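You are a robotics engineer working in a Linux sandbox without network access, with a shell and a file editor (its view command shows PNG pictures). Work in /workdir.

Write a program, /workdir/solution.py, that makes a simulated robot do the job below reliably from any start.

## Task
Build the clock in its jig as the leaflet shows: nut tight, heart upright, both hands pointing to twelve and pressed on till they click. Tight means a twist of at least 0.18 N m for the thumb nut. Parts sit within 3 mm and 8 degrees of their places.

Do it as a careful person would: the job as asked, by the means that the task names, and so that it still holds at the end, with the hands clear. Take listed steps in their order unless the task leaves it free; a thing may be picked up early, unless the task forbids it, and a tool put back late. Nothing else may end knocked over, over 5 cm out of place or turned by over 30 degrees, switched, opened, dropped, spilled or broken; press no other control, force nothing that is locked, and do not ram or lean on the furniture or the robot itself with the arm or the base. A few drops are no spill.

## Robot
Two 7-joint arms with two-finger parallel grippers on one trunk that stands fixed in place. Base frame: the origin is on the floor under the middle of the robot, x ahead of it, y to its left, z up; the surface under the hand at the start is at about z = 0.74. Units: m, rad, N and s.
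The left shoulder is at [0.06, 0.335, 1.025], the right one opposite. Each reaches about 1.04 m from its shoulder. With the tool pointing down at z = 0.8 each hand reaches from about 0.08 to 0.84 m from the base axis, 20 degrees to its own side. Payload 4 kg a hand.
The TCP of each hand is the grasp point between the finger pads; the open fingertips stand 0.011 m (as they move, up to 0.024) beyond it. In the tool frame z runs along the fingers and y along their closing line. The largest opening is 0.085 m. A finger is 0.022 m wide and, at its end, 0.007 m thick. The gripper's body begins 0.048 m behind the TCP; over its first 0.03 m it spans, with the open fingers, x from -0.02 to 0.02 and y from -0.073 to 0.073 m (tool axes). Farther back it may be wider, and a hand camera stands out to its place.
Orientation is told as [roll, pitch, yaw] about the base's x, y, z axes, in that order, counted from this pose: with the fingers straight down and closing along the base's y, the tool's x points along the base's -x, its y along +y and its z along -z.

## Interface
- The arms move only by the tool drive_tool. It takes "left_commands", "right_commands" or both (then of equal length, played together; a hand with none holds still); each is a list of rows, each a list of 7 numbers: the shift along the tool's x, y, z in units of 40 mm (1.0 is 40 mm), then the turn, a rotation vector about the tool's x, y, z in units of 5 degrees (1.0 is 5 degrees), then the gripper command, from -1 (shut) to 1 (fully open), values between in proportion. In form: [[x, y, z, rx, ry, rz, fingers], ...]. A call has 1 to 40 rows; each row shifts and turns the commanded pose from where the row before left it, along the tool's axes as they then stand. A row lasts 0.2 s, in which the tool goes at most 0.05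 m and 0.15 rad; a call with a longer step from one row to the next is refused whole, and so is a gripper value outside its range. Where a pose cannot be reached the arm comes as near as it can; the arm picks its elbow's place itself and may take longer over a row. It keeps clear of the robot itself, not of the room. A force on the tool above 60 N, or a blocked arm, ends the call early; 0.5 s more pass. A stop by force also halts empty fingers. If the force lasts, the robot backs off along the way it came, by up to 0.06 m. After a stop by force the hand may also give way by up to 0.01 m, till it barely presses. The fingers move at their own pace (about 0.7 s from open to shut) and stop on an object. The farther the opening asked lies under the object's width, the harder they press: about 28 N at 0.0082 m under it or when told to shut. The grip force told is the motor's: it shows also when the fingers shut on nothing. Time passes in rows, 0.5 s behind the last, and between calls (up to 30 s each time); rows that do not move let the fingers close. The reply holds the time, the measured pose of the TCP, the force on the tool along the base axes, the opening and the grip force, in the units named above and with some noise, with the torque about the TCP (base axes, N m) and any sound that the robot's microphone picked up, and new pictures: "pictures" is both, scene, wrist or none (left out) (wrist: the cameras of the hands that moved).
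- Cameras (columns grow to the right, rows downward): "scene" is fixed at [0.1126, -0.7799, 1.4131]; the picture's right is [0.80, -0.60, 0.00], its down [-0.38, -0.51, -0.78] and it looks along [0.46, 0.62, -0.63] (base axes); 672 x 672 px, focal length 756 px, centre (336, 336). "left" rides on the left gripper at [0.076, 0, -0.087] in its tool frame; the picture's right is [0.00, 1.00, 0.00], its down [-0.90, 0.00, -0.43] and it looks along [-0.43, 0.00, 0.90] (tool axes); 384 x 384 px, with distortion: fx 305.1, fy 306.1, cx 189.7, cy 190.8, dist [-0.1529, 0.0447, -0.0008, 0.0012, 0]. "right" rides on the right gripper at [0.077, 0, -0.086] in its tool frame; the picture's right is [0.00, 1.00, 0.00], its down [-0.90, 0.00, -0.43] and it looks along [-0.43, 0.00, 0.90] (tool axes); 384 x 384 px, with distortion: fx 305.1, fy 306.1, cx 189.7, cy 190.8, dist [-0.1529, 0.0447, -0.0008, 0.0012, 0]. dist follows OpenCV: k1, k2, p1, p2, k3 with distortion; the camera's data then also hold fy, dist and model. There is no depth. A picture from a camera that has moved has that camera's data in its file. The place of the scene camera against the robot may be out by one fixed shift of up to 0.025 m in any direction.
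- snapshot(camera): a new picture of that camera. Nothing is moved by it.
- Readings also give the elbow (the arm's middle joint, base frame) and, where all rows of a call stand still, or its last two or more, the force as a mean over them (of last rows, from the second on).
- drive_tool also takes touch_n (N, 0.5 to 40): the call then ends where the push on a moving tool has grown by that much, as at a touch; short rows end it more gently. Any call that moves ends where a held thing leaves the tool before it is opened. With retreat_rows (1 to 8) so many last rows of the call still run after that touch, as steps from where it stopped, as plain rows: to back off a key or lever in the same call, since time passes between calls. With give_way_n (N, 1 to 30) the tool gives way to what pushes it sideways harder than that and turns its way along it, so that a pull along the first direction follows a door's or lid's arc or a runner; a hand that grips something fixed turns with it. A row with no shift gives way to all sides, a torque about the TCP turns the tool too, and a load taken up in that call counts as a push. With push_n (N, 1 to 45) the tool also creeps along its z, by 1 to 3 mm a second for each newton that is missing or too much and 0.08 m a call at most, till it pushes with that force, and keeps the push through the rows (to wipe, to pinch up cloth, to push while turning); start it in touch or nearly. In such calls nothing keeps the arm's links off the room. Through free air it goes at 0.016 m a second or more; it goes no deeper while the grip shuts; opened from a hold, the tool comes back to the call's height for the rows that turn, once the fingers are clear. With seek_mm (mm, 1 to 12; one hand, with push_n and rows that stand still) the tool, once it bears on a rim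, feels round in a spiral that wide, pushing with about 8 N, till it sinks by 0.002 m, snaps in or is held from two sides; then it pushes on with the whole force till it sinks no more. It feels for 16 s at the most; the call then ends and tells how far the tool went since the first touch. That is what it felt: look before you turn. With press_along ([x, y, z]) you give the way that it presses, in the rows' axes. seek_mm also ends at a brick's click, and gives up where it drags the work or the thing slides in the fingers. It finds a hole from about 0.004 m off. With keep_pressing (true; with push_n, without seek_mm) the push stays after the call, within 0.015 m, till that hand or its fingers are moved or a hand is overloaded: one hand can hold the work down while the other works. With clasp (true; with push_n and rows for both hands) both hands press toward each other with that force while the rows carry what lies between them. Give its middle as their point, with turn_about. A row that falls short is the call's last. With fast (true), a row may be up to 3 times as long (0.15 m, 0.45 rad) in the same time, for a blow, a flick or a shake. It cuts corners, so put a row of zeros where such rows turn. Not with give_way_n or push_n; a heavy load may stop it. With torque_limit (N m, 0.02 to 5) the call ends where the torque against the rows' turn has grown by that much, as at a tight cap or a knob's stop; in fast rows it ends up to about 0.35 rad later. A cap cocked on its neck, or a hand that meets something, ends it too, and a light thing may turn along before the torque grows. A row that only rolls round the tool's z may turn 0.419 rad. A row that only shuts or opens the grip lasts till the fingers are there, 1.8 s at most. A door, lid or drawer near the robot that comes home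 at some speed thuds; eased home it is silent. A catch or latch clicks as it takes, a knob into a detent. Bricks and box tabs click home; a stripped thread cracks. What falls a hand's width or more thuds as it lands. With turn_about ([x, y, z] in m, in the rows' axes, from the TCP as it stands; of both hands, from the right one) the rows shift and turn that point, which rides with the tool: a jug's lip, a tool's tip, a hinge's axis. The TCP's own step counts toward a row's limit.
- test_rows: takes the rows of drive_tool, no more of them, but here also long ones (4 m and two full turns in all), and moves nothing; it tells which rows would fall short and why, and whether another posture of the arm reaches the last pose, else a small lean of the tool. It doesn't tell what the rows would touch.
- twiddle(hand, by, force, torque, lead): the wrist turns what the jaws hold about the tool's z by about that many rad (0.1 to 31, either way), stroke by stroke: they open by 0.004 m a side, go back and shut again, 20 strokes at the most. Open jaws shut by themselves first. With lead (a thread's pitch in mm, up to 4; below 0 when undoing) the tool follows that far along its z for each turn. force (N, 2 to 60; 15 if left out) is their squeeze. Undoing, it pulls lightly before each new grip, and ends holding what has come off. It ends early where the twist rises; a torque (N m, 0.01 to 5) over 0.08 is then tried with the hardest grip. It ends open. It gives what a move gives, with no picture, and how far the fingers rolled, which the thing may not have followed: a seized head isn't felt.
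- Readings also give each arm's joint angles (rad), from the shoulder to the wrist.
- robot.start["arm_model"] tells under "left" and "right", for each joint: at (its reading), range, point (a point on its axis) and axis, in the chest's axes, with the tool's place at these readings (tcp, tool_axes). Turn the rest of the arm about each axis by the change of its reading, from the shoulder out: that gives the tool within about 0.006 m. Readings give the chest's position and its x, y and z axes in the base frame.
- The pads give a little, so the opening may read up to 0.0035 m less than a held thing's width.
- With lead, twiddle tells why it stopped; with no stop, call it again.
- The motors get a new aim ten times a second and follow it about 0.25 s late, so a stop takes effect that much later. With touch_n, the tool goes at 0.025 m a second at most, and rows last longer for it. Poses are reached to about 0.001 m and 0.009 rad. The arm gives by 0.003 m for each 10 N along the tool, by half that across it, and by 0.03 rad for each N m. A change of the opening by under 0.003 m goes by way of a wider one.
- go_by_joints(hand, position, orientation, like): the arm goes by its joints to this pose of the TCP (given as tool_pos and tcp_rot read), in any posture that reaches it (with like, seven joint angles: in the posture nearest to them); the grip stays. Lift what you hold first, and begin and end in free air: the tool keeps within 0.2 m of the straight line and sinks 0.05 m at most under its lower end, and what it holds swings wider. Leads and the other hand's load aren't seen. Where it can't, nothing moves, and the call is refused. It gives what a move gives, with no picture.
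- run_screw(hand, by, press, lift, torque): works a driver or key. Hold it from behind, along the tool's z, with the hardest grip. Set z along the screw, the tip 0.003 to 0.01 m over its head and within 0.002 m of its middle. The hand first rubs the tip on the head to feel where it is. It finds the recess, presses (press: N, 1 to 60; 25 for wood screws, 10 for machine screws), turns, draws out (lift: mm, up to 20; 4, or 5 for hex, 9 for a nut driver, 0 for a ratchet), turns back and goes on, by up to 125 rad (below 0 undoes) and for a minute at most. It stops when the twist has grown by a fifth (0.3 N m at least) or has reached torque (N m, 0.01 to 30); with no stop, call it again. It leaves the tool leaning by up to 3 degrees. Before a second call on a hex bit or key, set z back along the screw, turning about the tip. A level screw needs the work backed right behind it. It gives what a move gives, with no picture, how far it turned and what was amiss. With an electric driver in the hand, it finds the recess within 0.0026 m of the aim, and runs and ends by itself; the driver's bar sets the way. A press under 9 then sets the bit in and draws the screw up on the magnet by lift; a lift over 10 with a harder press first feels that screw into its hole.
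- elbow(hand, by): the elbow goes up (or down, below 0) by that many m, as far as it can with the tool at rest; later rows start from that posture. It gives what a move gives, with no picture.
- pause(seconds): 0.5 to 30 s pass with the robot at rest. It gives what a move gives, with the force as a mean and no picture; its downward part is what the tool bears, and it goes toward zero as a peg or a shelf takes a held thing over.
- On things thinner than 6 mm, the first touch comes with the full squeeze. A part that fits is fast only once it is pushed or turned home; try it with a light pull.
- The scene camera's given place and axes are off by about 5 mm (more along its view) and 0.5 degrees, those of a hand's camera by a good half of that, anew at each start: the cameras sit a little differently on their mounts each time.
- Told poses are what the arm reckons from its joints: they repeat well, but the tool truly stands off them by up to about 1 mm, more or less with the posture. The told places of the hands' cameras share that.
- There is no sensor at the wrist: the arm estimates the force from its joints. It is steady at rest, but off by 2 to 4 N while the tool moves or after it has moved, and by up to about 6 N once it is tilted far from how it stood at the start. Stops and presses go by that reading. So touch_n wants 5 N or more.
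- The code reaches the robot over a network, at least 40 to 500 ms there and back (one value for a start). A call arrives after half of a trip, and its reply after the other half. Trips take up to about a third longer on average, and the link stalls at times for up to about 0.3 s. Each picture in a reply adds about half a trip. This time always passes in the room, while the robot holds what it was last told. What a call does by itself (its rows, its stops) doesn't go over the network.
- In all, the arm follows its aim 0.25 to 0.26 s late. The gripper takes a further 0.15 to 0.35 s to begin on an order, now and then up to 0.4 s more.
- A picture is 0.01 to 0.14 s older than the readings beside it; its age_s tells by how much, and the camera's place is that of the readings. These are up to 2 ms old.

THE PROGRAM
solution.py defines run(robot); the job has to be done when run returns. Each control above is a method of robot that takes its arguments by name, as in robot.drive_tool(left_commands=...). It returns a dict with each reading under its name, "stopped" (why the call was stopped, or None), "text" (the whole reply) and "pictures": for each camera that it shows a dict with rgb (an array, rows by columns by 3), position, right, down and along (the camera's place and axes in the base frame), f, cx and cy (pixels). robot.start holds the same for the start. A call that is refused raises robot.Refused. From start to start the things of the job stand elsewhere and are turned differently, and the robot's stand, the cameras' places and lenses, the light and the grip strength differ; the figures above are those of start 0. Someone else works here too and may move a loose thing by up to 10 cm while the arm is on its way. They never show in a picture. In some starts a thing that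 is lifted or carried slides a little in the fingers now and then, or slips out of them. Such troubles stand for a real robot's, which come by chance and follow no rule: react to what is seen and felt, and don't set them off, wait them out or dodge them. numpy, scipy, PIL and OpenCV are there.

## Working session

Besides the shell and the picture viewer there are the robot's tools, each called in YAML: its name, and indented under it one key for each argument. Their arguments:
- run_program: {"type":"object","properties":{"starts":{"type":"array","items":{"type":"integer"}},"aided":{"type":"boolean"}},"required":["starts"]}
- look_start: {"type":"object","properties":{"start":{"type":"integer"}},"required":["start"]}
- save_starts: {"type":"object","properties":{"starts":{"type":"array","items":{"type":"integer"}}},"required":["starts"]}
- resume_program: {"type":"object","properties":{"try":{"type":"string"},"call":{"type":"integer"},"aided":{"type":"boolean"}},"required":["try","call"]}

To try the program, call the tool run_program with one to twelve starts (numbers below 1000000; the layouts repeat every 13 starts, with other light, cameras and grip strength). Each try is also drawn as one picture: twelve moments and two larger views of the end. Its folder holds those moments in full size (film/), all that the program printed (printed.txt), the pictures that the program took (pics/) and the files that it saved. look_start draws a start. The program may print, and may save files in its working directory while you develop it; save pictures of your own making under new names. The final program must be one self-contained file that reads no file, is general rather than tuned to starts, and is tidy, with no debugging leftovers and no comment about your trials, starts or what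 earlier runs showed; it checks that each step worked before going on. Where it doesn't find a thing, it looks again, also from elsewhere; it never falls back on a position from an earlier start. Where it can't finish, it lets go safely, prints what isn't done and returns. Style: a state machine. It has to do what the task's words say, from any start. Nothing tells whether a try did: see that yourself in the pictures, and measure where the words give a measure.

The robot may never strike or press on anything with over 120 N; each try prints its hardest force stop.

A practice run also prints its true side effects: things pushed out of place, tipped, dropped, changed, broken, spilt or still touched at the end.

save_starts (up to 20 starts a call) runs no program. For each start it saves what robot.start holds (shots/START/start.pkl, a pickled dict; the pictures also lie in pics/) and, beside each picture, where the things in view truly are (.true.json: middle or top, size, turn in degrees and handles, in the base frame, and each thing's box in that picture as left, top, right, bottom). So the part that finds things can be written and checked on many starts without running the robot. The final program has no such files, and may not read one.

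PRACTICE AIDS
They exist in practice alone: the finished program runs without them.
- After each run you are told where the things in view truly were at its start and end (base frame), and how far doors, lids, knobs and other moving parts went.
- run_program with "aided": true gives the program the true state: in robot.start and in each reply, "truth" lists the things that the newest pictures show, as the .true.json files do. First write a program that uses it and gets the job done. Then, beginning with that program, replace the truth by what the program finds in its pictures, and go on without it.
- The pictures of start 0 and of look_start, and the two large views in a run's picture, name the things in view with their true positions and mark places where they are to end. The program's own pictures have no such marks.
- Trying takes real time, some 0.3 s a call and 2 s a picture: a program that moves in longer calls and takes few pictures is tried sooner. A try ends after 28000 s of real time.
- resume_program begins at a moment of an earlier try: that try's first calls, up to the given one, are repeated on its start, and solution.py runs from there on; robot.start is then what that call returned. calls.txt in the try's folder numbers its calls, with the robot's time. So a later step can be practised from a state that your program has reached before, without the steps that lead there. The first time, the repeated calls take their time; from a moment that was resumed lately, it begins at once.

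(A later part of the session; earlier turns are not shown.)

run_program:
  starts: [41,33,34,35,36,37,38,39,40,42,43,44]
  aided: false

```text
start 41: the program ran to its end; ended at 1285 s after 316 calls; force stops 0; side effects: none; picture: runs/017_start41/film.png
truly, at the start (base frame, m): clock movement middle [0.499, 0.103, 0.771], turned 154.0 degrees; clock dial middle [0.611, -0.375, 0.749], turned 23.0 degrees; round peg middle [0.527, 0.368, 0.752], turned -151.0 degrees; heart peg middle [0.568, 0.205, 0.751], turned -106.0 degrees; round peg middle [0.671, 0.473, 0.752], turned 172.0 degrees; round peg middle [0.701, 0.135, 0.752], turned 88.0 degrees; square peg middle [0.756, 0.101, 0.751], turned 109.0 degrees; round peg middle [0.843, 0.271, 0.752], turned 77.0 degrees; round peg middle [0.617, 0.125, 0.752], turned 49.0 degrees; square peg middle [0.802, 0.092, 0.751], turned 21.0 degrees; round peg middle [0.779, 0.443, 0.752], turned -114.0 degrees; square peg middle [0.925, 0.378, 0.751], turned -58.0 degrees; round peg middle [0.699, 0.079, 0.752], turned -170.0 degrees; round peg middle [0.516, 0.186, 0.752], turned -115.0 degrees; thumb nut middle [0.672, -0.196, 0.744], turned 168.0 degrees; hour hand middle [0.738, -0.187, 0.745], turned 70.0 degrees
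truly, at the end (base frame, m): clock movement middle [0.672, -0.03, 0.781], turned -90.0 degrees; clock dial middle [0.664, -0.03, 0.775], turned -90.0 degrees; round peg middle [0.595, 0.011, 0.779], turned -177.0 degrees; heart peg middle [0.744, -0.031, 0.778], turned -89.0 degrees; round peg middle [0.704, -0.1, 0.779], turned 127.0 degrees; round peg middle [0.705, 0.039, 0.779], turned 85.0 degrees; square peg middle [0.585, -0.03, 0.778], turned 90.0 degrees; round peg middle [0.595, -0.07, 0.779], turned 46.0 degrees; round peg middle [0.733, -0.071, 0.779], turned 19.0 degrees; square peg middle [0.665, 0.05, 0.778], turned 0.0 degrees; round peg middle [0.734, 0.009, 0.779], turned -159.0 degrees; square peg middle [0.664, -0.11, 0.778], turned -90.0 degrees; round peg middle [0.624, -0.099, 0.779], turned 157.0 degrees; round peg middle [0.625, 0.04, 0.779], turned -129.0 degrees; thumb nut middle [0.664, -0.03, 0.789], turned 157.0 degrees; hour hand middle [0.683, -0.03, 0.8], turned -89.0 degrees
LOCATE pink peg at 10: the right arm stopped on its way: None
The clock is built.
calls 316 cpu 58 built 17

start 33: the program ran to its end; ended at 1195 s after 314 calls; force stops 0; side effects: none; picture: runs/017_start33/film.png
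truly, at the start (base frame, m): clock movement middle [0.555, -0.001, 0.771], turned -86.0 degrees; clock dial middle [0.415, -0.404, 0.749], turned 156.0 degrees; round peg middle [0.858, 0.125, 0.752], turned 68.0 degrees; heart peg middle [0.444, 0.072, 0.751], turned -63.0 degrees; round peg middle [0.736, -0.118, 0.752], turned -73.0 degrees; round peg middle [0.34, 0.019, 0.752], turned 147.0 degrees; square peg middle [0.649, -0.085, 0.749], turned -92.0 degrees; round peg middle [0.491, -0.175, 0.752], turned 40.0 degrees; round peg middle [0.736, 0.152, 0.752], turned -23.0 degrees; square peg middle [0.754, 0.199, 0.751], turned -153.0 degrees; round peg middle [0.581, 0.255, 0.752], turned -180.0 degrees; square peg middle [0.628, 0.022, 0.751], turned -13.0 degrees; round peg middle [0.748, -0.04, 0.752], turned 36.0 degrees; round peg middle [0.451, 0.23, 0.752], turned -44.0 degrees; thumb nut middle [0.614, -0.335, 0.744], turned 30.0 degrees; hour hand middle [0.503, -0.097, 0.745], turned 148.0 degrees
truly, at the end (base frame, m): clock movement middle [0.622, -0.18, 0.781], turned -90.0 degrees; clock dial middle [0.614, -0.18, 0.775], turned -90.0 degrees; round peg middle [0.545, -0.14, 0.779], turned 68.0 degrees; heart peg middle [0.694, -0.181, 0.778], turned -90.0 degrees; round peg middle [0.654, -0.25, 0.779], turned -88.0 degrees; round peg middle [0.655, -0.112, 0.779], turned 125.0 degrees; square peg middle [0.615, -0.1, 0.778], turned -90.0 degrees; round peg middle [0.544, -0.22, 0.779], turned 41.0 degrees; round peg middle [0.683, -0.221, 0.779], turned -9.0 degrees; square peg middle [0.613, -0.26, 0.778], turned -90.0 degrees; round peg middle [0.684, -0.141, 0.779], turned 119.0 degrees; square peg middle [0.534, -0.18, 0.778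], turned -91.0 degrees; round peg middle [0.574, -0.249, 0.779], turned 21.0 degrees; round peg middle [0.575, -0.111, 0.779], turned -86.0 degrees; thumb nut middle [0.614, -0.18, 0.789], turned 26.0 degrees; hour hand middle [0.633, -0.18, 0.8], turned -91.0 degrees
ALIGN heart peg at 12: it cannot be seated as it lies in the fingers now
The clock is built.
calls 314 cpu 60 built 17

start 34: the program ran to its end; ended at 1089 s after 290 calls; force stops 0; side effects: none; picture: runs/017_start34/film.png
truly, at the start (base frame, m): clock movement middle [0.497, -0.081, 0.771], turned -175.0 degrees; clock dial middle [0.675, -0.525, 0.749], turned 79.0 degrees; round peg middle [0.408, -0.07, 0.752], turned 133.0 degrees; heart peg middle [0.409, 0.036, 0.751], turned 46.0 degrees; round peg middle [0.634, 0.233, 0.752], turned -33.0 degrees; round peg middle [0.64, -0.109, 0.752], turned 114.0 degrees; square peg middle [0.822, 0.004, 0.751], turned 64.0 degrees; round peg middle [0.537, -0.149, 0.752], turned -176.0 degrees; round peg middle [0.582, -0.089, 0.752], turned -95.0 degrees; square peg middle [0.643, -0.151, 0.751], turned -158.0 degrees; round peg middle [0.526, 0.224, 0.752], turned 128.0 degrees; square peg middle [0.504, 0.126, 0.751], turned 47.0 degrees; round peg middle [0.716, -0.098, 0.752], turned 58.0 degrees; round peg middle [0.624, -0.086, 0.75], turned 147.0 degrees; thumb nut middle [0.698, -0.168, 0.744], turned 23.0 degrees; hour hand middle [0.773, -0.351, 0.745], turned -166.0 degrees
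truly, at the end (base frame, m): clock movement middle [0.622, -0.28, 0.781], turned -90.0 degrees; clock dial middle [0.614, -0.28, 0.775], turned -90.0 degrees; round peg middle [0.545, -0.24, 0.779], turned 118.0 degrees; heart peg middle [0.694, -0.281, 0.778], turned -90.0 degrees; round peg middle [0.654, -0.35, 0.779], turned -80.0 degrees; round peg middle [0.655, -0.211, 0.779], turned 170.0 degrees; square peg middle [0.534, -0.28, 0.778], turned 0.0 degrees; round peg middle [0.544, -0.32, 0.779], turned 169.0 degrees; round peg middle [0.683, -0.321, 0.779], turned -125.0 degrees; square peg middle [0.614, -0.36, 0.778], turned -90.0 degrees; round peg middle [0.684, -0.241, 0.779], turned 97.0 degrees; square peg middle [0.615, -0.2, 0.778], turned 0.0 degrees; round peg middle [0.574, -0.349, 0.779], turned 41.0 degrees; round peg middle [0.575, -0.211, 0.779], turned -28.0 degrees; thumb nut middle [0.614, -0.28, 0.789], turned -30.0 degrees; hour hand middle [0.633, -0.28, 0.8], turned -90.0 degrees
GRASP thumb nut: the fingers closed to 0 mm on it
The clock is built.
calls 290 cpu 53 built 17

start 35: the program ran to its end; ended at 1177 s after 307 calls; force stops 0; side effects: none; picture: runs/017_start35/film.png
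truly, at the start (base frame, m): clock movement middle [0.631, 0.107, 0.771], turned 90.0 degrees; clock dial middle [0.581, -0.379, 0.749], turned -9.0 degrees; round peg middle [0.448, 0.214, 0.752], turned -175.0 degrees; heart peg middle [0.763, 0.16, 0.751], turned -104.0 degrees; round peg middle [0.452, 0.127, 0.752], turned 69.0 degrees; round peg middle [0.719, -0.095, 0.752], turned 167.0 degrees; square peg middle [0.405, 0.288, 0.751], turned -153.0 degrees; round peg middle [0.505, -0.085, 0.752], turned 71.0 degrees; round peg middle [0.74, 0.107, 0.752], turned 97.0 degrees; square peg middle [0.765, -0.02, 0.751], turned 5.0 degrees; round peg middle [0.498, 0.008, 0.752], turned 75.0 degrees; square peg middle [0.553, 0.414, 0.751], turned 137.0 degrees; round peg middle [0.596, 0.44, 0.752], turned 26.0 degrees; round peg middle [0.809, 0.201, 0.752], turned -56.0 degrees; thumb nut middle [0.511, 0.29, 0.744], turned -175.0 degrees; hour hand middle [0.747, 0.241, 0.745], turned -33.0 degrees
truly, at the end (base frame, m): clock movement middle [0.622, -0.08, 0.781], turned -90.0 degrees; clock dial middle [0.614, -0.08, 0.775], turned -90.0 degrees; round peg middle [0.545, -0.04, 0.779], turned 154.0 degrees; heart peg middle [0.694, -0.08, 0.778], turned -90.0 degrees; round peg middle [0.654, -0.149, 0.779], turned 36.0 degrees; round peg middle [0.654, -0.011, 0.779], turned 164.0 degrees; square peg middle [0.534, -0.08, 0.778], turned 180.0 degrees; round peg middle [0.545, -0.12, 0.779], turned 67.0 degrees; round peg middle [0.683, -0.12, 0.779], turned 83.0 degrees; square peg middle [0.614, 0.0, 0.778], turned 0.0 degrees; round peg middle [0.683, -0.04, 0.779], turned 59.0 degrees; square peg middle [0.614, -0.16, 0.778], turned 90.0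 degrees; round peg middle [0.574, -0.149, 0.779], turned -32.0 degrees; round peg middle [0.574, -0.011, 0.779], turned -70.0 degrees; thumb nut middle [0.614, -0.08, 0.789], turned 127.0 degrees; hour hand middle [0.633, -0.08, 0.8], turned -91.0 degrees
The clock is built.
calls 307 cpu 57 built 17

start 36: the program ran to its end; ended at 1351 s after 374 calls; force stops 0; side effects: none; picture: runs/017_start36/film.png
truly, at the start (base frame, m): clock movement middle [0.537, -0.049, 0.771], turned 71.0 degrees; clock dial middle [0.569, -0.53, 0.749], turned -95.0 degrees; round peg middle [0.772, 0.172, 0.752], turned 177.0 degrees; heart peg middle [0.439, 0.149, 0.751], turned 32.0 degrees; round peg middle [0.493, -0.126, 0.752], turned 98.0 degrees; round peg middle [0.661, -0.019, 0.752], turned 175.0 degrees; square peg middle [0.727, 0.111, 0.751], turned 48.0 degrees; round peg middle [0.727, -0.039, 0.752], turned -63.0 degrees; round peg middle [0.447, -0.05, 0.752], turned 5.0 degrees; square peg middle [0.666, 0.029, 0.749], turned -168.0 degrees; round peg middle [0.753, 0.249, 0.752], turned 44.0 degrees; square peg middle [0.811, 0.221, 0.751], turned -40.0 degrees; round peg middle [0.481, 0.102, 0.752], turned 117.0 degrees; round peg middle [0.732, 0.158, 0.752], turned 7.0 degrees; thumb nut middle [0.567, 0.281, 0.744], turned 5.0 degrees; hour hand middle [0.874, 0.105, 0.745], turned -57.0 degrees
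truly, at the end (base frame, m): clock movement middle [0.622, -0.18, 0.781], turned -90.0 degrees; clock dial middle [0.614, -0.18, 0.775], turned -91.0 degrees; round peg middle [0.545, -0.139, 0.779], turned 146.0 degrees; heart peg middle [0.694, -0.181, 0.778], turned -91.0 degrees; round peg middle [0.653, -0.25, 0.779], turned 82.0 degrees; round peg middle [0.655, -0.111, 0.779], turned 173.0 degrees; square peg middle [0.534, -0.179, 0.778], turned 90.0 degrees; round peg middle [0.544, -0.219, 0.779], turned -76.0 degrees; round peg middle [0.683, -0.221, 0.779], turned -12.0 degrees; square peg middle [0.615, -0.1, 0.778], turned 180.0 degrees; round peg middle [0.684, -0.141, 0.779], turned 12.0 degrees; square peg middle [0.613, -0.26, 0.778], turned -90.0 degrees; round peg middle [0.573, -0.249, 0.779], turned 87.0 degrees; round peg middle [0.575, -0.11, 0.779], turned -24.0 degrees; thumb nut middle [0.614, -0.18, 0.789], turned -59.0 degrees; hour hand middle [0.874, 0.105, 0.745], turned -57.0 degrees
PLAN hour hand: there is no way to take it
PLAN hour hand: there is no way to take it
PLAN hour hand: there is no way to take it
PLAN hour hand: there is no way to take it
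PLAN hour hand: there is no way to take it
PLAN hour hand: there is no way to take it
PLAN hour hand: there is no way to take it
Not done: fit the hour hand, fit the minute hand
calls 374 cpu 86 built 15

start 37: the program ran to its end; ended at 1250 s after 348 calls; force stops 0; side effects: none; picture: runs/017_start37/film.png
truly, at the start (base frame, m): clock movement middle [0.666, 0.22, 0.771], turned 7.0 degrees; clock dial middle [0.514, -0.549, 0.749], turned 69.0 degrees; round peg middle [0.813, -0.043, 0.752], turned 10.0 degrees; heart peg middle [0.865, 0.058, 0.751], turned -78.0 degrees; round peg middle [0.678, -0.101, 0.752], turned 150.0 degrees; round peg middle [0.702, -0.154, 0.752], turned -137.0 degrees; square peg middle [0.725, -0.064, 0.751], turned -4.0 degrees; round peg middle [0.653, -0.163, 0.752], turned -1.0 degrees; round peg middle [0.667, 0.168, 0.752], turned -58.0 degrees; square peg middle [0.767, -0.161, 0.751], turned 160.0 degrees; round peg middle [0.757, 0.101, 0.752], turned -22.0 degrees; square peg middle [0.355, 0.055, 0.751], turned -71.0 degrees; round peg middle [0.765, 0.12, 0.75], turned -175.0 degrees; round peg middle [0.444, 0.156, 0.752], turned -67.0 degrees; thumb nut middle [0.611, -0.118, 0.744], turned -152.0 degrees; hour hand middle [0.771, -0.216, 0.745], turned 134.0 degrees
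truly, at the end (base frame, m): clock movement middle [0.622, -0.28, 0.781], turned -90.0 degrees; clock dial middle [0.615, -0.28, 0.775], turned -90.0 degrees; round peg middle [0.545, -0.24, 0.779], turned -21.0 degrees; heart peg middle [0.694, -0.281, 0.778], turned -90.0 degrees; round peg middle [0.654, -0.35, 0.779], turned 132.0 degrees; round peg middle [0.655, -0.211, 0.779], turned -136.0 degrees; square peg middle [0.614, -0.36, 0.778], turned -1.0 degrees; round peg middle [0.545, -0.32, 0.779], turned -61.0 degrees; round peg middle [0.684, -0.321, 0.779], turned -7.0 degrees; square peg middle [0.535, -0.28, 0.778], turned 180.0 degrees; round peg middle [0.684, -0.24, 0.779], turned -43.0 degrees; square peg middle [0.615, -0.2, 0.778], turned 90.0 degrees; round peg middle [0.574, -0.349, 0.779], turned -171.0 degrees; round peg middle [0.575, -0.211, 0.779], turned -99.0 degrees; thumb nut middle [0.614, -0.28, 0.789], turned 169.0 degrees; hour hand middle [0.633, -0.28, 0.8], turned -90.0 degrees
the square peg at 9 is no longer where it was
ALIGN hour hand: it has slid too far in the fingers to be pressed on
The clock is built.
calls 348 cpu 62 built 17

start 38: the program ran to its end; ended at 1123 s after 300 calls; force stops 0; side effects: none; picture: runs/017_start38/film.png
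truly, at the start (base frame, m): clock movement middle [0.583, -0.022, 0.771], turned -95.0 degrees; clock dial middle [0.647, -0.411, 0.749], turned -171.0 degrees; round peg middle [0.397, -0.154, 0.752], turned 18.0 degrees; heart peg middle [0.736, 0.088, 0.751], turned -145.0 degrees; round peg middle [0.477, -0.085, 0.752], turned 103.0 degrees; round peg middle [0.579, 0.285, 0.752], turned -72.0 degrees; square peg middle [0.53, 0.316, 0.751], turned 96.0 degrees; round peg middle [0.742, 0.174, 0.752], turned -65.0 degrees; round peg middle [0.432, -0.232, 0.752], turned 136.0 degrees; square peg middle [0.792, 0.079, 0.751], turned 46.0 degrees; round peg middle [0.464, 0.012, 0.752], turned -45.0 degrees; square peg middle [0.689, -0.077, 0.751], turned 43.0 degrees; round peg middle [0.87, 0.07, 0.752], turned 23.0 degrees; round peg middle [0.725, -0.146, 0.752], turned -159.0 degrees; thumb nut middle [0.745, -0.051, 0.744], turned 59.0 degrees; hour hand middle [0.665, -0.016, 0.745], turned -54.0 degrees
truly, at the end (base frame, m): clock movement middle [0.622, -0.18, 0.781], turned -90.0 degrees; clock dial middle [0.614, -0.181, 0.775], turned -91.0 degrees; round peg middle [0.546, -0.14, 0.779], turned 17.0 degrees; heart peg middle [0.694, -0.182, 0.778], turned -91.0 degrees; round peg middle [0.545, -0.22, 0.779], turned -100.0 degrees; round peg middle [0.683, -0.222, 0.779], turned 136.0 degrees; square peg middle [0.535, -0.18, 0.778], turned 89.0 degrees; square peg middle [0.613, -0.261, 0.778], turned -1.0 degrees; round peg middle [0.574, -0.25, 0.779], turned -22.0 degrees; thumb nut middle [0.614, -0.18, 0.789], turned 40.0 degrees; minute hand middle [0.644, -0.181, 0.812], turned -92.0 degrees
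The clock is built.
calls 300 cpu 55 built 17

start 39: the program ran to its end; ended at 1075 s after 296 calls; force stops 0; side effects: none; picture: runs/017_start39/film.png
truly, at the start (base frame, m): clock movement middle [0.561, -0.002, 0.771], turned 104.0 degrees; clock dial middle [0.47, -0.441, 0.749], turned -49.0 degrees; round peg middle [0.562, -0.085, 0.752], turned -36.0 degrees; heart peg middle [0.72, -0.066, 0.751], turned 53.0 degrees; round peg middle [0.434, -0.01, 0.752], turned 89.0 degrees; round peg middle [0.764, -0.164, 0.752], turned 92.0 degrees; square peg middle [0.452, -0.089, 0.751], turned 17.0 degrees; round peg middle [0.426, -0.154, 0.752], turned -28.0 degrees; round peg middle [0.481, -0.232, 0.752], turned 155.0 degrees; square peg middle [0.729, 0.058, 0.751], turned 152.0 degrees; round peg middle [0.84, 0.157, 0.752], turned 34.0 degrees; square peg middle [0.475, -0.159, 0.751], turned 112.0 degrees; round peg middle [0.463, 0.131, 0.752], turned -82.0 degrees; round peg middle [0.471, 0.217, 0.752], turned 50.0 degrees; thumb nut middle [0.771, -0.066, 0.744], turned -46.0 degrees; hour hand middle [0.862, 0.073, 0.745], turned -119.0 degrees
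truly, at the end (base frame, m): clock dial middle [0.614, -0.181, 0.775], turned -91.0 degrees; round peg middle [0.545, -0.14, 0.779], turned -36.0 degrees; round peg middle [0.544, -0.22, 0.779], turned -43.0 degrees; square peg middle [0.534, -0.18, 0.778], turned 179.0 degrees; round peg middle [0.574, -0.111, 0.779], turned 20.0 degrees; hour hand middle [0.633, -0.18, 0.8], turned -90.0 degrees
the dial is no longer where it was
The clock is built.
calls 296 cpu 59 built 17

start 40: the program ran to its end; ended at 1140 s after 288 calls; force stops 0; side effects: none; picture: runs/017_start40/film.png
truly, at the start (base frame, m): clock movement middle [0.396, 0.039, 0.771], turned -162.0 degrees; clock dial middle [0.581, -0.523, 0.749], turned -126.0 degrees; round peg middle [0.438, -0.117, 0.752], turned 81.0 degrees; heart peg middle [0.425, 0.17, 0.751], turned -103.0 degrees; round peg middle [0.485, 0.036, 0.752], turned -142.0 degrees; round peg middle [0.795, 0.297, 0.752], turned -87.0 degrees; square peg middle [0.413, -0.045, 0.751], turned 161.0 degrees; round peg middle [0.677, 0.003, 0.752], turned -74.0 degrees; round peg middle [0.555, 0.314, 0.752], turned -133.0 degrees; square peg middle [0.532, -0.007, 0.751], turned 30.0 degrees; round peg middle [0.744, -0.03, 0.752], turned 47.0 degrees; square peg middle [0.622, -0.044, 0.751], turned 46.0 degrees; round peg middle [0.802, 0.096, 0.752], turned 103.0 degrees; round peg middle [0.485, 0.106, 0.752], turned -70.0 degrees; thumb nut middle [0.751, -0.278, 0.744], turned 159.0 degrees; hour hand middle [0.69, -0.069, 0.745], turned 91.0 degrees
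truly, at the end (base frame, m): clock movement middle [0.622, -0.18, 0.781], turned -90.0 degrees; clock dial middle [0.614, -0.18, 0.775], turned -90.0 degrees; heart peg middle [0.694, -0.181, 0.778], turned -90.0 degrees; round peg middle [0.654, -0.25, 0.779], turned -173.0 degrees; round peg middle [0.655, -0.111, 0.779], turned -131.0 degrees; square peg middle [0.534, -0.18, 0.778], turned 89.0 degrees; round peg middle [0.545, -0.22, 0.779], turned -87.0 degrees; round peg middle [0.684, -0.22, 0.779], turned 114.0 degrees; square peg middle [0.615, -0.1, 0.778], turned 0.0 degrees; round peg middle [0.684, -0.141, 0.779], turned 30.0 degrees; square peg middle [0.614, -0.26, 0.778], turned 0.0 degrees; thumb nut middle [0.614, -0.18, 0.789], turned 126.0 degrees; hour hand middle [0.634, -0.18, 0.8], turned -90.0 degrees; minute hand middle [0.644, -0.18, 0.812], turned -91.0 degrees
GRASP orange peg at 1: the fingers closed to 0 mm on it
The clock is built.
calls 288 cpu 54 built 17

start 42: the program ran to its end; ended at 2375 s after 343 calls; force stops 0; side effects: none; picture: runs/017_start42/film.png
truly, at the start (base frame, m): clock movement middle [0.409, -0.159, 0.771], turned 119.0 degrees; clock dial middle [0.477, -0.54, 0.749], turned -154.0 degrees; round peg middle [0.43, 0.113, 0.752], turned 22.0 degrees; heart peg middle [0.732, 0.192, 0.751], turned -48.0 degrees; round peg middle [0.487, -0.377, 0.752], turned -180.0 degrees; round peg middle [0.577, -0.102, 0.752], turned 61.0 degrees; square peg middle [0.502, -0.249, 0.751], turned 135.0 degrees; round peg middle [0.687, -0.121, 0.752], turned -159.0 degrees; round peg middle [0.735, 0.12, 0.752], turned 13.0 degrees; square peg middle [0.643, -0.103, 0.751], turned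 39.0 degrees; round peg middle [0.777, -0.044, 0.752], turned 36.0 degrees; square peg middle [0.788, 0.12, 0.751], turned 37.0 degrees; round peg middle [0.62, 0.24, 0.752], turned 127.0 degrees; round peg middle [0.75, -0.203, 0.752], turned -18.0 degrees; thumb nut middle [0.524, -0.131, 0.744], turned -84.0 degrees; hour hand middle [0.752, -0.321, 0.745], turned 133.0 degrees
truly, at the end (base frame, m): clock movement middle [0.622, -0.28, 0.781], turned -90.0 degrees; clock dial middle [0.614, -0.279, 0.775], turned -89.0 degrees; round peg middle [0.544, -0.24, 0.779], turned -7.0 degrees; heart peg middle [0.694, -0.278, 0.778], turned -89.0 degrees; round peg middle [0.655, -0.348, 0.779], turned -179.0 degrees; round peg middle [0.653, -0.209, 0.779], turned 38.0 degrees; square peg middle [0.615, -0.359, 0.778], turned 90.0 degrees; round peg middle [0.545, -0.32, 0.779], turned -171.0 degrees; round peg middle [0.684, -0.318, 0.779], turned -12.0 degrees; square peg middle [0.613, -0.199, 0.778], turned 0.0 degrees; round peg middle [0.683, -0.238, 0.779], turned 36.0 degrees; square peg middle [0.534, -0.28, 0.778], turned 1.0 degrees; round peg middle [0.575, -0.349, 0.779], turned 112.0 degrees; round peg middle [0.573, -0.21, 0.779], turned -18.0 degrees; thumb nut middle [0.614, -0.28, 0.789], turned -144.0 degrees; hour hand middle [0.633, -0.279, 0.8], turned -90.0 degrees
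TIGHTEN thumb nut: it is not down and tight
TIGHTEN thumb nut: it is not down and tight
TIGHTEN thumb nut: it is not down and tight
The clock is built.
calls 343 cpu 65 built 17

start 43: the program ran to its end; ended at 2358 s after 544 calls; force stops 0; side effects: none; picture: runs/017_start43/film.png
truly, at the start (base frame, m): clock movement middle [0.589, -0.014, 0.771], turned -7.0 degrees; clock dial middle [0.523, -0.399, 0.749], turned -152.0 degrees; round peg middle [0.492, 0.126, 0.752], turned 124.0 degrees; heart peg middle [0.672, -0.084, 0.751], turned -39.0 degrees; round peg middle [0.44, 0.251, 0.752], turned 129.0 degrees; round peg middle [0.724, -0.105, 0.752], turned -167.0 degrees; square peg middle [0.813, 0.187, 0.751], turned 93.0 degrees; round peg middle [0.758, -0.02, 0.752], turned -149.0 degrees; round peg middle [0.462, -0.078, 0.752], turned 129.0 degrees; square peg middle [0.805, 0.115, 0.751], turned -119.0 degrees; round peg middle [0.515, 0.199, 0.752], turned 118.0 degrees; square peg middle [0.398, 0.198, 0.751], turned -46.0 degrees; round peg middle [0.598, 0.308, 0.752], turned 17.0 degrees; round peg middle [0.737, 0.097, 0.752], turned 170.0 degrees; thumb nut middle [0.76, 0.249, 0.744], turned 75.0 degrees; hour hand middle [0.753, -0.232, 0.745], turned 113.0 degrees
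truly, at the end (base frame, m): clock dial middle [0.614, -0.18, 0.775], turned -91.0 degrees; round peg middle [0.492, 0.126, 0.752], turned 124.0 degrees; heart peg middle [0.575, -0.285, 0.747], turned 65.0 degrees; round peg middle [0.44, 0.251, 0.752], turned 129.0 degrees; round peg middle [0.462, -0.078, 0.752], turned 129.0 degrees; square peg middle [0.534, -0.179, 0.778], turned 179.0 degrees; round peg middle [0.515, 0.199, 0.752], turned 118.0 degrees; square peg middle [0.613, -0.26, 0.778], turned -92.0 degrees; round peg middle [0.598, 0.308, 0.752], turned 17.0 degrees; hour hand middle [0.753, -0.232, 0.745], turned 113.0 degrees; minute hand middle [0.769, -0.312, 0.746], turned -177.0 degrees
PLAN heart peg at 12: there is no way to take it
PLAN heart peg at 12: there is no way to take it
PLAN heart peg at 12: there is no way to take it
PLAN heart peg at 12: there is no way to take it
PLAN heart peg at 12: there is no way to take it
PLAN heart peg at 12: there is no way to take it
PLAN heart peg at 12: there is no way to take it
Not done: fit the heart peg at 12, fit the teal peg at 5, fit the green peg at 4, fit the yellow peg at 2, fit the orange peg at 1, fit the brown peg 
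calls 544 cpu 116 built 6

start 44: the program ran to its end; ended at 739 s after 178 calls; force stops 0; side effects: none; picture: runs/017_start44/film.png
truly, at the start (base frame, m): clock movement middle [0.585, 0.014, 0.771], turned -10.0 degrees; clock dial middle [0.595, -0.463, 0.749], turned 81.0 degrees; round peg middle [0.712, 0.08, 0.752], turned -158.0 degrees; heart peg middle [0.517, 0.228, 0.751], turned -163.0 degrees; round peg middle [0.739, 0.239, 0.752], turned 111.0 degrees; round peg middle [0.682, -0.216, 0.752], turned -87.0 degrees; square peg middle [0.756, -0.099, 0.751], turned 24.0 degrees; round peg middle [0.711, 0.029, 0.752], turned -123.0 degrees; round peg middle [0.66, 0.009, 0.752], turned 171.0 degrees; square peg middle [0.704, 0.328, 0.751], turned 134.0 degrees; round peg middle [0.649, 0.058, 0.752], turned 124.0 degrees; square peg middle [0.522, 0.02, 0.751], turned -32.0 degrees; round peg middle [0.752, 0.132, 0.752], turned -104.0 degrees; round peg middle [0.414, 0.079, 0.752], turned 136.0 degrees; thumb nut middle [0.744, -0.031, 0.744], turned 24.0 degrees; hour hand middle [0.403, 0.026, 0.745], turned 108.0 degrees
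truly, at the end (base frame, m): clock movement middle [0.622, -0.13, 0.781], turned -90.0 degrees; clock dial middle [0.614, -0.131, 0.775], turned -90.0 degrees; round peg middle [0.712, 0.08, 0.752], turned -158.0 degrees; heart peg middle [0.517, 0.228, 0.751], turned -163.0 degrees; round peg middle [0.739, 0.239, 0.752], turned 111.0 degrees; round peg middle [0.551, -0.3, 0.752], turned -56.0 degrees; square peg middle [0.535, -0.13, 0.778], turned 0.0 degrees; round peg middle [0.711, 0.029, 0.752], turned -123.0 degrees; round peg middle [0.66, 0.009, 0.752], turned 171.0 degrees; square peg middle [0.72, 0.113, 0.751], turned 79.0 degrees; round peg middle [0.576, 0.069, 0.75], turned 112.0 degrees; square peg middle [0.614, -0.211, 0.778], turned -89.0 degrees; round peg middle [0.752, 0.132, 0.752], turned -104.0 degrees; round peg middle [0.414, 0.079, 0.752], turned 136.0 degrees; thumb nut middle [0.614, -0.13, 0.789], turned -28.0 degrees; hour hand middle [0.403, 0.026, 0.745], turned 108.0 degrees
ALIGN square peg at 3: it slipped out of the fingers
Not done: fit the square peg at 9, fit the heart peg at 12, fit the teal peg at 5, fit the green peg at 4, fit the yellow peg at 2, fit the orange peg
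calls 178 cpu 29 built 5
```

```bash
cd /workdir; echo "== 36"; grep -n -A12 -m1 "locate hour hand" runs/017_start36/debug.txt | cut -c1-170; echo "== 44"; tail -42 runs/017_start44/debug.txt | cut -c1-170
```

```text
== 36
361:#301 t1172.4 locate hour hand (1569)
362-   #303 search hour hand (858.3,94.7,740.0 yaw33.4 lean0.0) iou 0.93 ag 0.99 paint True 0.5s
363-#303 t1179.3 plan hour hand (1578)
364-PLAN hour hand: there is no way to take it
365-#303 t1179.3 recover hour hand (1578)
366-#306 t1185.8 locate hour hand (1584)
367-   #308 search hour hand (858.5,94.8,740.0 yaw33.4 lean0.0) iou 0.93 ag 0.98 paint True 0.5s
368-#308 t1191.0 plan hour hand (1591)
369-PLAN hour hand: there is no way to take it
370-#308 t1191.0 recover hour hand (1591)
371-#311 t1197.5 locate hour hand (1598)
372-   #313 search hour hand (858.4,95.0,740.0 yaw33.4 lean0.0) iou 0.93 ag 0.98 paint True 0.6s
373-#313 t1202.8 plan hour hand (1604)
== 44
   #106 fit SQUARE (520.7,19.9,739.9 yaw58.5 lean0.1) ag 0.94 d[-1.5 -0.9  0. ] w[-0.   0.  -0.1]
   opening 18.0 tool-put 
#107 t513.7 align square peg at 3 (710)
   #108 hold d[-0.5  0.3 -0. ] w[0.  1.6 0. ] lean 2 ag 0.99 0.3s 
   #108 fit DIAL (612.5,-130.4,765.6 yaw0.7 lean0.0) ag 0.91 d[-0.7 -0.1  0.2] w[0. 0. 0.]
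#109 t519.1 seat square peg at 3 (720)
   #110 t528.6 drive_tool {'touch_n': 6} [ 613.3 -211.1  800.6] F [-2.1, -0.6, -0.7] op 0.018 stopped in row 40 (right): TOUCH
   #111 t530.0 drive_tool {'push_n': 8} [ 613.5 -211.2  800.2] F [-5.1, -2.1, 8.1] op 0.018 
   opening 18.0 tool-put [-1.2 -0.3 -0.5]
#111 t530.0 check square peg at 3 (734)
   #113 fit DIAL (612.6,-130.8,765.3 yaw-0.1 lean0.0) ag 0.81 d[ 0.  -0.4 -0.3] w[ 0.   0.  -0.8]
   #113 fit SQUARE (612.3,-210.9,766.4 yaw0.7 lean0.0) ag 0.98 d[-0.1 -0.1 -0.4] w[0.  0.  0.8]
#113 t533.8 locate square peg at 6 (739)
   #115 search square peg at 6 (755.1,-98.7,740.0 yaw24.3 lean0.0) iou 0.91 ag 0.99 paint True 0.5s
#115 t538.5 plan square peg at 6 (745)
   cost 0.42 right grasp[751.0,-100.5,776.0,-156,12] put[528.2,-130.7,802.8,-180,12] w17.7 op26.7 final True 0.1s
#115 t538.5 grasp square peg at 6 (745)
   #116 fit SQUARE (755.3,-98.8,740.0 yaw24.3 lean0.0) ag 0.81 d[ 0.2 -0.2 -0. ] w[0. 0. 0.]
   #118 fit SQUARE (754.7,-98.5,739.9 yaw23.6 lean0.1) ag 0.86 d[-0.3 -0.1  0. ] w[ 0.  -0.  -0.7]
   opening 18.0 tool-put 
#119 t547.6 align square peg at 6 (756)
   #120 hold d[-0.4 -0.9  0.1] w[-0.   2.1  0. ] lean 2 ag 0.97 0.3s 
   #120 fit DIAL (613.6,-129.9,765.7 yaw-0.2 lean0.0) ag 1.00 d[1.1 0.9 0.4] w[ 0.   0.  -0.1]
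#121 t552.8 seat square peg at 6 (764)
   #123 t562.5 drive_tool {'push_n': 8} [ 529.7 -130.4  803.4] F [-1.8, -0.7, 8.2] op 0.018 
   opening 18.0 tool-put [-0.3  0.2 -0.7]
#123 t562.5 check square peg at 6 (777)
   #125 fit DIAL (613.8,-129.7,765.3 yaw0.2 lean0.0) ag 0.92 d[ 0.1  0.2 -0.4] w[0.  0.  0.4]
   #125 fit SQUARE (533.6,-129.9,766.1 yaw0.6 lean0.0) ag 0.97 d[-0.1  0.1 -0.6] w[0.  0.  0.4]
#125 t566.4 locate square peg at 9 (782)
#126 t571.9 survey square peg at 9 (788)
#136 t603.8 locate square peg at 9 (823)
#137 t607.6 survey square peg at 9 (827)
#148 t637.9 locate square peg at 9 (860)
   #152 search square peg at 9 (719.6,113.2,761.7 yaw-99.9 lean180.0) iou 0.88 ag 0.78 paint False 0.5s
#152 t653.5 survey square peg at 9 (878)
#163 t688.6 locate square peg at 9 (916)
#164 t693.0 survey square peg at 9 (921)
#174 t723.7 locate square peg at 9 (956)
   #176 search square peg at 9 (718.3,113.4,761.7 yaw-100.6 lean180.0) iou 0.86 ag 0.68 paint False 0.5s
#177 t735.9 finish square peg at 9 (970)
Not done: fit the square peg at 9, fit the heart peg at 12, fit the teal peg at 5, fit the green peg at 4, fit the yellow peg at 2, fit the orange peg at 1, fit the brown
```

```bash
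cd /workdir && echo "== 42"; grep -n -A70 -m1 "align thumb nut" runs/017_start42/debug.txt | grep -v "^[0-9]*-   opening" | cut -c1-215 | awk 'NR<32 || /TIGHTEN|fit NUT/' | head -60
```

```text
== 42
86:#85 t279.8 align thumb nut (343)
87-   #86 hold d[-0.3  0.5  0.4] w[-0.  -0.3 -0. ] lean 0 ag 0.90 0.2s 
88-   #86 fit DIAL (613.6,-279.9,765.1 yaw1.1 lean0.0) ag 0.99 d[-0.3 -0.1 -0.3] w[ 0.  0. -0.]
89-#87 t284.3 seat thumb nut (351)
90-   #88 t291.0 drive_tool {'touch_n': 6} [ 614.6 -278.4  819.9] F [0.6, 1.1, 2.2] op 0.0232 stopped in row 28 (right): TOUCH
91-   #89 t292.8 drive_tool {'touch_n': 6} [ 614.5 -278.5  819.4] F [0.6, 1.0, 0.9] op 0.0232 stopped in row 6 (right): TOUCH
92-   #90 t294.2 drive_tool {'push_n': 4} [ 614.2 -278.9  817.2] F [0.4, 0.3, 1.8] op 0.0232 
94-#90 t294.2 check thumb nut (367)
95-   #92 fit DIAL (613.5,-279.5,765.3 yaw0.7 lean0.0) ag 0.96 d[-0.1  0.4  0.3] w[ 0.   0.  -0.4]
96-   #92 fit NUT (613.7,-280.1,790.6 yaw2.1 lean0.0) ag 0.91 d[ 0.2 -0.6 -0. ] w[0.  0.  1.4]
97-#92 t297.4 tighten thumb nut (372)
98-   #95 t364.3 twiddle {'hand': 'right', 'by': 31, 'force': 15, 'torque': 0.27} [ 614.8 -280.2  810.2] F [2.6, -0.5, 0.9] op 0.0357 fingers rolled: 15.882 | strokes: 6
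99-   #96 t437.2 twiddle {'hand': 'right', 'by': 31, 'force': 15, 'torque': 0.27} [ 614. -281.  810.] F [1.5, -0.8, -1.6] op 0.0357 fingers rolled: 15.708 | strokes: 6
100-   #97 t485.1 twiddle {'hand': 'right', 'by': 31, 'force': 15, 'torque': 0.27} [ 614.1 -280.7  809.9] F [1.5, 1.4, 2.2] op 0.0357 fingers rolled: 6.51 | strokes: 5 | stopped: the twist at the wrist rose to the t
101-   #98 t521.8 twiddle {'hand': 'right', 'by': 31, 'force': 15, 'torque': 0.27} [ 614.8 -281.1  810.7] F [0.2, -0.9, 0.5] op 0.0357 fingers rolled: 3.718 | strokes: 5 | stopped: the twist at the wrist rose to the
102-   #99 t559.3 twiddle {'hand': 'right', 'by': 31, 'force': 15, 'torque': 0.27} [ 613.7 -280.5  811.4] F [1.7, -1.3, -1.7] op 0.036 fingers rolled: 3.735 | strokes: 5 | stopped: the twist at the wrist rose to the
103-   #100 t602.4 twiddle {'hand': 'right', 'by': 31, 'force': 15, 'torque': 0.27} [ 613.4 -280.2  812.4] F [0.7, -1.4, 0.5] op 0.0357 fingers rolled: 3.072 | strokes: 6 | stopped: the twist at the wrist rose to th
104-   #101 t645.0 twiddle {'hand': 'right', 'by': 31, 'force': 15, 'torque': 0.27} [ 613.9 -280.8  813.4] F [3.5, -0.1, 1.1] op 0.036 fingers rolled: 3.072 | strokes: 6 | stopped: the twist at the wrist rose to the
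105-   #102 t681.7 twiddle {'hand': 'right', 'by': 31, 'force': 15, 'torque': 0.27} [ 613.9 -280.7  814.2] F [3.4, 1.4, -1.0] op 0.036 fingers rolled: 2.758 | strokes: 5 | stopped: the twist at the wrist rose to the
106-   #103 t703.0 twiddle {'hand': 'right', 'by': 31, 'force': 15, 'torque': 0.27} [ 615.6 -281.3  818.5] F [0.6, 0.2, 1.8] op 0.0053 fingers rolled: 1.92 | strokes: 2 | stopped: the grip shut on nothing
107-   #104 t764.3 twiddle {'hand': 'right', 'by': 31, 'force': 15, 'torque': 0.27} [ 614.6 -279.9  819.8] F [2.2, -0.9, 1.6] op 0.0127 fingers rolled: 15.708 | strokes: 6
108-   #108 fit DIAL (613.4,-279.4,765.2 yaw0.9 lean0.0) ag 0.97 d[-0.1  0.2 -0.1] w[0.  0.  0.2]
109-   #108 fit NUT (613.4,-279.6,785.0 yaw9.8 lean0.0) ag 0.65 d[ 0.  -0.2 -2.5] w[0.  0.  8.9]
110-TIGHTEN thumb nut: it is not down and tight
111-#108 t776.6 recover thumb nut (1059)
112-#110 t779.0 tighten thumb nut (1061)
113-   #113 t808.7 twiddle {'hand': 'right', 'by': -4, 'force': 15, 'torque': 0.54} [ 613.8 -279.5  811.1] F [0.7, 0.4, -0.1] op 0.0384 fingers rolled: -3.997 | strokes: 3
114-   #114 t823.8 twiddle {'hand': 'right', 'by': 31, 'force': 15, 'torque': 0.27} [ 613.9 -279.5  811.4] F [2.0, -1.0, -0.6] op 0.0381 fingers rolled: 0.785 | strokes: 2 | stopped: the twist at the wrist rose to t
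115-   #115 t895.6 twiddle {'hand': 'right', 'by': 31, 'force': 15, 'torque': 0.27} [ 613.6 -278.9  813.1] F [2.8, 0.2, -0.2] op 0.0369 fingers rolled: 8.482 | strokes: 9 | stopped: the twist at the wrist rose to th
116-   #116 t929.1 twiddle {'hand': 'right', 'by': 31, 'force': 15, 'torque': 0.27} [ 613.1 -279.1  813.8] F [2.7, 2.2, -0.1] op 0.036 fingers rolled: 2.147 | strokes: 5 | stopped: the twist at the wrist rose to the
117-   #117 t943.5 twiddle {'hand': 'right', 'by': 31, 'force': 15, 'torque': 0.27} [ 612.6 -278.9  814.6] F [2.0, 0.4, -0.4] op 0.0375 fingers rolled: 0.716 | strokes: 2 | stopped: the twist at the wrist rose to th
125-   #127 fit NUT (613.4,-280.3,784.5 yaw6.5 lean0.0) ag 0.64 d[-0.1 -0.1 -2.9] w[0.  0.  6.5]
126-TIGHTEN thumb nut: it is not down and tight
141-   #146 fit NUT (613.2,-280.2,784.6 yaw3.3 lean0.0) ag 0.71 d[-0.1 -0.2 -2.8] w[0.  0.  3.2]
142-TIGHTEN thumb nut: it is not down and tight
149-   #157 fit NUT (613.2,-280.1,784.2 yaw4.6 lean0.0) ag 0.68 d[-0.2 -0.1 -3.2] w[0.  0.  4.7]
```

```bash
cd /workdir && grep twiddle runs/017_start42/debug.txt | sed -e "s/twiddle {'hand': 'right', //; s/'force': 15, //" | cut -c1-260 | awk 'NR==3||NR==4||NR>=11' | cut -c4- | sed 's/the twist at the wrist/twist/' | awk '{print}' | head -34; echo; for r in runs/01[3567]_*; do echo -n "$(basename $r | cut -c2-): "; grep twiddle $r/debug.txt | sed -E 's/.*\[ *[-0-9.]+ +[-0-9.]+ +([0-9.]+) *\] F.*rolled: ([-0-9.]+).*strokes: ([0-9]+)(.*)/\2\/\3/' | tr '\n' ' ' | cut -c1-110; echo; done
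```

```text
#97 t485.1 'by': 31, 'torque': 0.27} [ 614.1 -280.7  809.9] F [1.5, 1.4, 2.2] op 0.0357 fingers rolled: 6.51 | strokes: 5 | stopped: twist rose to the torque asked for
#98 t521.8 'by': 31, 'torque': 0.27} [ 614.8 -281.1  810.7] F [0.2, -0.9, 0.5] op 0.0357 fingers rolled: 3.718 | strokes: 5 | stopped: twist rose to the torque asked for
#113 t808.7 'by': -4, 'torque': 0.54} [ 613.8 -279.5  811.1] F [0.7, 0.4, -0.1] op 0.0384 fingers rolled: -3.997 | strokes: 3
#114 t823.8 'by': 31, 'torque': 0.27} [ 613.9 -279.5  811.4] F [2.0, -1.0, -0.6] op 0.0381 fingers rolled: 0.785 | strokes: 2 | stopped: twist rose to the torque asked for
#115 t895.6 'by': 31, 'torque': 0.27} [ 613.6 -278.9  813.1] F [2.8, 0.2, -0.2] op 0.0369 fingers rolled: 8.482 | strokes: 9 | stopped: twist rose to the torque asked for
#116 t929.1 'by': 31, 'torque': 0.27} [ 613.1 -279.1  813.8] F [2.7, 2.2, -0.1] op 0.036 fingers rolled: 2.147 | strokes: 5 | stopped: twist rose to the torque asked for
#117 t943.5 'by': 31, 'torque': 0.27} [ 612.6 -278.9  814.6] F [2.0, 0.4, -0.4] op 0.0375 fingers rolled: 0.716 | strokes: 2 | stopped: twist rose to the torque asked for
#118 t974.0 'by': 31, 'torque': 0.27} [ 614.6 -280.5  818.4] F [2.0, 0.9, 0.6] op 0.0047 fingers rolled: 2.81 | strokes: 3 | stopped: the grip shut on nothing
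#119 t1035.1 'by': 31, 'torque': 0.27} [ 613.4 -280.1  819.4] F [0.7, -1.0, 0.8] op 0.0127 fingers rolled: 15.708 | strokes: 6
#120 t1106.5 'by': 31, 'torque': 0.27} [ 614.  -280.2  820.8] F [0.8, 0.2, -0.1] op 0.0127 fingers rolled: 15.708 | strokes: 6
#121 t1177.6 'by': 31, 'torque': 0.27} [ 614.3 -280.7  822.5] F [2.3, -0.3, 1.3] op 0.0127 fingers rolled: 15.708 | strokes: 6
#122 t1247.8 'by': 31, 'torque': 0.27} [ 613.9 -280.   823.5] F [2.3, 1.4, 0.2] op 0.0127 fingers rolled: 15.533 | strokes: 6
#123 t1312.5 'by': 31, 'torque': 0.27} [ 613.9 -279.6  824.4] F [2.8, 1.3, 0.4] op 0.0127 fingers rolled: 10.577 | strokes: 6
#132 t1355.0 'by': -4, 'torque': 0.54} [ 613.8 -279.7  810.9] F [3.5, 1.2, -1.3] op 0.0381 fingers rolled: -3.997 | strokes: 3
#133 t1370.5 'by': 31, 'torque': 0.27} [ 614.1 -279.6  810.6] F [2.2, 0.9, 1.2] op 0.0381 fingers rolled: 0.785 | strokes: 2 | stopped: twist rose to the torque asked for
#134 t1408.7 'by': 31, 'torque': 0.27} [ 613.8 -279.7  811.2] F [0.4, 0.3, 0.0] op 0.036 fingers rolled: 5.341 | strokes: 5 | stopped: twist rose to the torque asked for
#135 t1442.5 'by': 31, 'torque': 0.27} [ 612.9 -278.8  811.8] F [0.6, 0.3, 0.9] op 0.036 fingers rolled: 2.129 | strokes: 5 | stopped: twist rose to the torque asked for
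#136 t1457.0 'by': 31, 'torque': 0.27} [ 613.1 -279.6  812.1] F [2.6, 0.2, 1.8] op 0.0375 fingers rolled: 0.785 | strokes: 2 | stopped: twist rose to the torque asked for
#137 t1499.9 'by': 31, 'torque': 0.27} [ 613.3 -279.3  812.8] F [1.3, 1.0, 1.2] op 0.036 fingers rolled: 3.648 | strokes: 6 | stopped: twist rose to the torque asked for
#138 t1535.2 'by': 31, 'torque': 0.27} [ 613.6 -279.6  813.2] F [2.2, 0.6, 0.4] op 0.0357 fingers rolled: 2.758 | strokes: 5 | stopped: twist rose to the torque asked for
#139 t1571.6 'by': 31, 'torque': 0.27} [ 613.5 -279.1  814.2] F [-0.5, 1.1, -1.2] op 0.036 fingers rolled: 2.793 | strokes: 5 | stopped: twist rose to the torque asked for
#140 t1607.2 'by': 31, 'torque': 0.27} [ 614.5 -281.1  818.2] F [1.7, -0.3, 1.6] op 0.0047 fingers rolled: 2.147 | strokes: 4 | stopped: the grip shut on nothing
#141 t1667.6 'by': 31, 'torque': 0.27} [ 613.3 -279.8  819.9] F [0.7, 0.4, 0.8] op 0.0127 fingers rolled: 15.184 | strokes: 6
#142 t1738.4 'by': 31, 'torque': 0.27} [ 612.4 -280.7  821.3] F [1.6, 0.5, -0.1] op 0.0127 fingers rolled: 15.708 | strokes: 6
#151 t1781.2 'by': -4, 'torque': 0.54} [ 614.  -279.2  812.3] F [2.3, 0.8, 1.3] op 0.0375 fingers rolled: -3.997 | strokes: 3
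#152 t1796.2 'by': 31, 'torque': 0.27} [ 614.2 -279.2  812.7] F [-0.2, 1.7, -0.2] op 0.0375 fingers rolled: 0.785 | strokes: 2 | stopped: twist rose to the torque asked for
#153 t1807.4 'by': 31, 'torque': 0.27} [ 614.5 -278.7  812.9] F [2.9, -0.3, 1.9] op 0.036 fingers rolled: 0.035 | strokes: 2 | stopped: twist rose to the torque asked for

13_start1: 15.533/6 15.708/6 7.522/5 0.035/2 

13_start11: 15.882/7 2.478/3 12.915/6 4.049/4 0.035/2 

13_start3: 15.882/6 15.708/6 5.934/4 0.035/2 

13_start4: 15.708/6 12.584/6 8.814/5 0.052/2 

13_start5: 15.533/6 15.708/6 6.51/5 0.035/2 

13_start8: 15.882/6 15.708/6 6.51/5 0.035/2 

15_start0: 15.708/6 12.566/7 8.988/5 0.052/2 

15_start10: 15.533/6 15.882/6 6.51/5 3.456/5 0.035/2 

15_start11: 15.882/6 12.566/5 9.652/6 0.803/2 0.035/2 

15_start12: 15.708/6 12.566/6 9.006/5 0.017/2 

15_start2: 15.01/6 12.566/5 10.105/6 0.035/2 

15_start5: 15.533/6 15.708/6 6.51/5 0.035/2 

15_start6: 15.882/6 3.84/4 11.694/6 4.8/4 0.035/2 

15_start7: 15.708/7 9.617/7 10.908/6 0.035/2 

15_start9: 
16_start10: 15.533/6 15.708/6 6.685/5 0.035/2 

16_start18: 15.533/6 15.708/6 6.51/5 0.052/2 

16_start19: 15.882/6 15.708/6 6.51/5 0.035/2 

16_start2: 15.01/6 8.727/7 12.846/6 0.035/2 

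16_start3: 15.882/6 15.708/6 6.51/5 0.052/2 

16_start7: 15.533/6 15.708/6 6.51/5 0.035/2 

16_start8: 15.882/6 12.566/5 9.652/6 0.035/2 

16_start9: 15.359/6 9.599/7 11.694/6 0.035/2 

17_start33: 15.708/6 12.566/5 10.175/6 0.035/2 

17_start34: 15.882/6 6.597/6 14.835/7 0.035/2 

17_start35: 15.359/6 15.708/6 7.208/5 0.017/2 

17_start36: 15.533/6 15.882/6 6.336/5 0.035/2 

17_start37: 15.882/6 15.708/6 6.51/5 0.035/2 

17_start38: 15.708/6 15.708/6 6.353/5 0.017/2 

17_start39: 15.708/6 15.708/6 5.585/4 0.035/2 

17_start40: 15.533/6 15.708/6 6.51/5 0.017/2 

17_start41: 15.01/6 12.566/5 10.681/6 0.035/2 

17_start42: 15.882/6 15.708/6 6.51/5 3.718/5 3.735/5 3.072/6 3.072/6 2.758/5 1.92/2 15.708/6 -3.997/3 0.785/2 8.482/9 2.14

17_start43: 15.533/6 15.708/6 6.283/3 15.708/6 15.708/6 15.708/6 15.708/6 15.708/6 15.708/6 15.708/6 -3.997/3 4.084/4 0.03

17_start44: 15.533/6 12.566/5 10.332/6 0.035/2 
```

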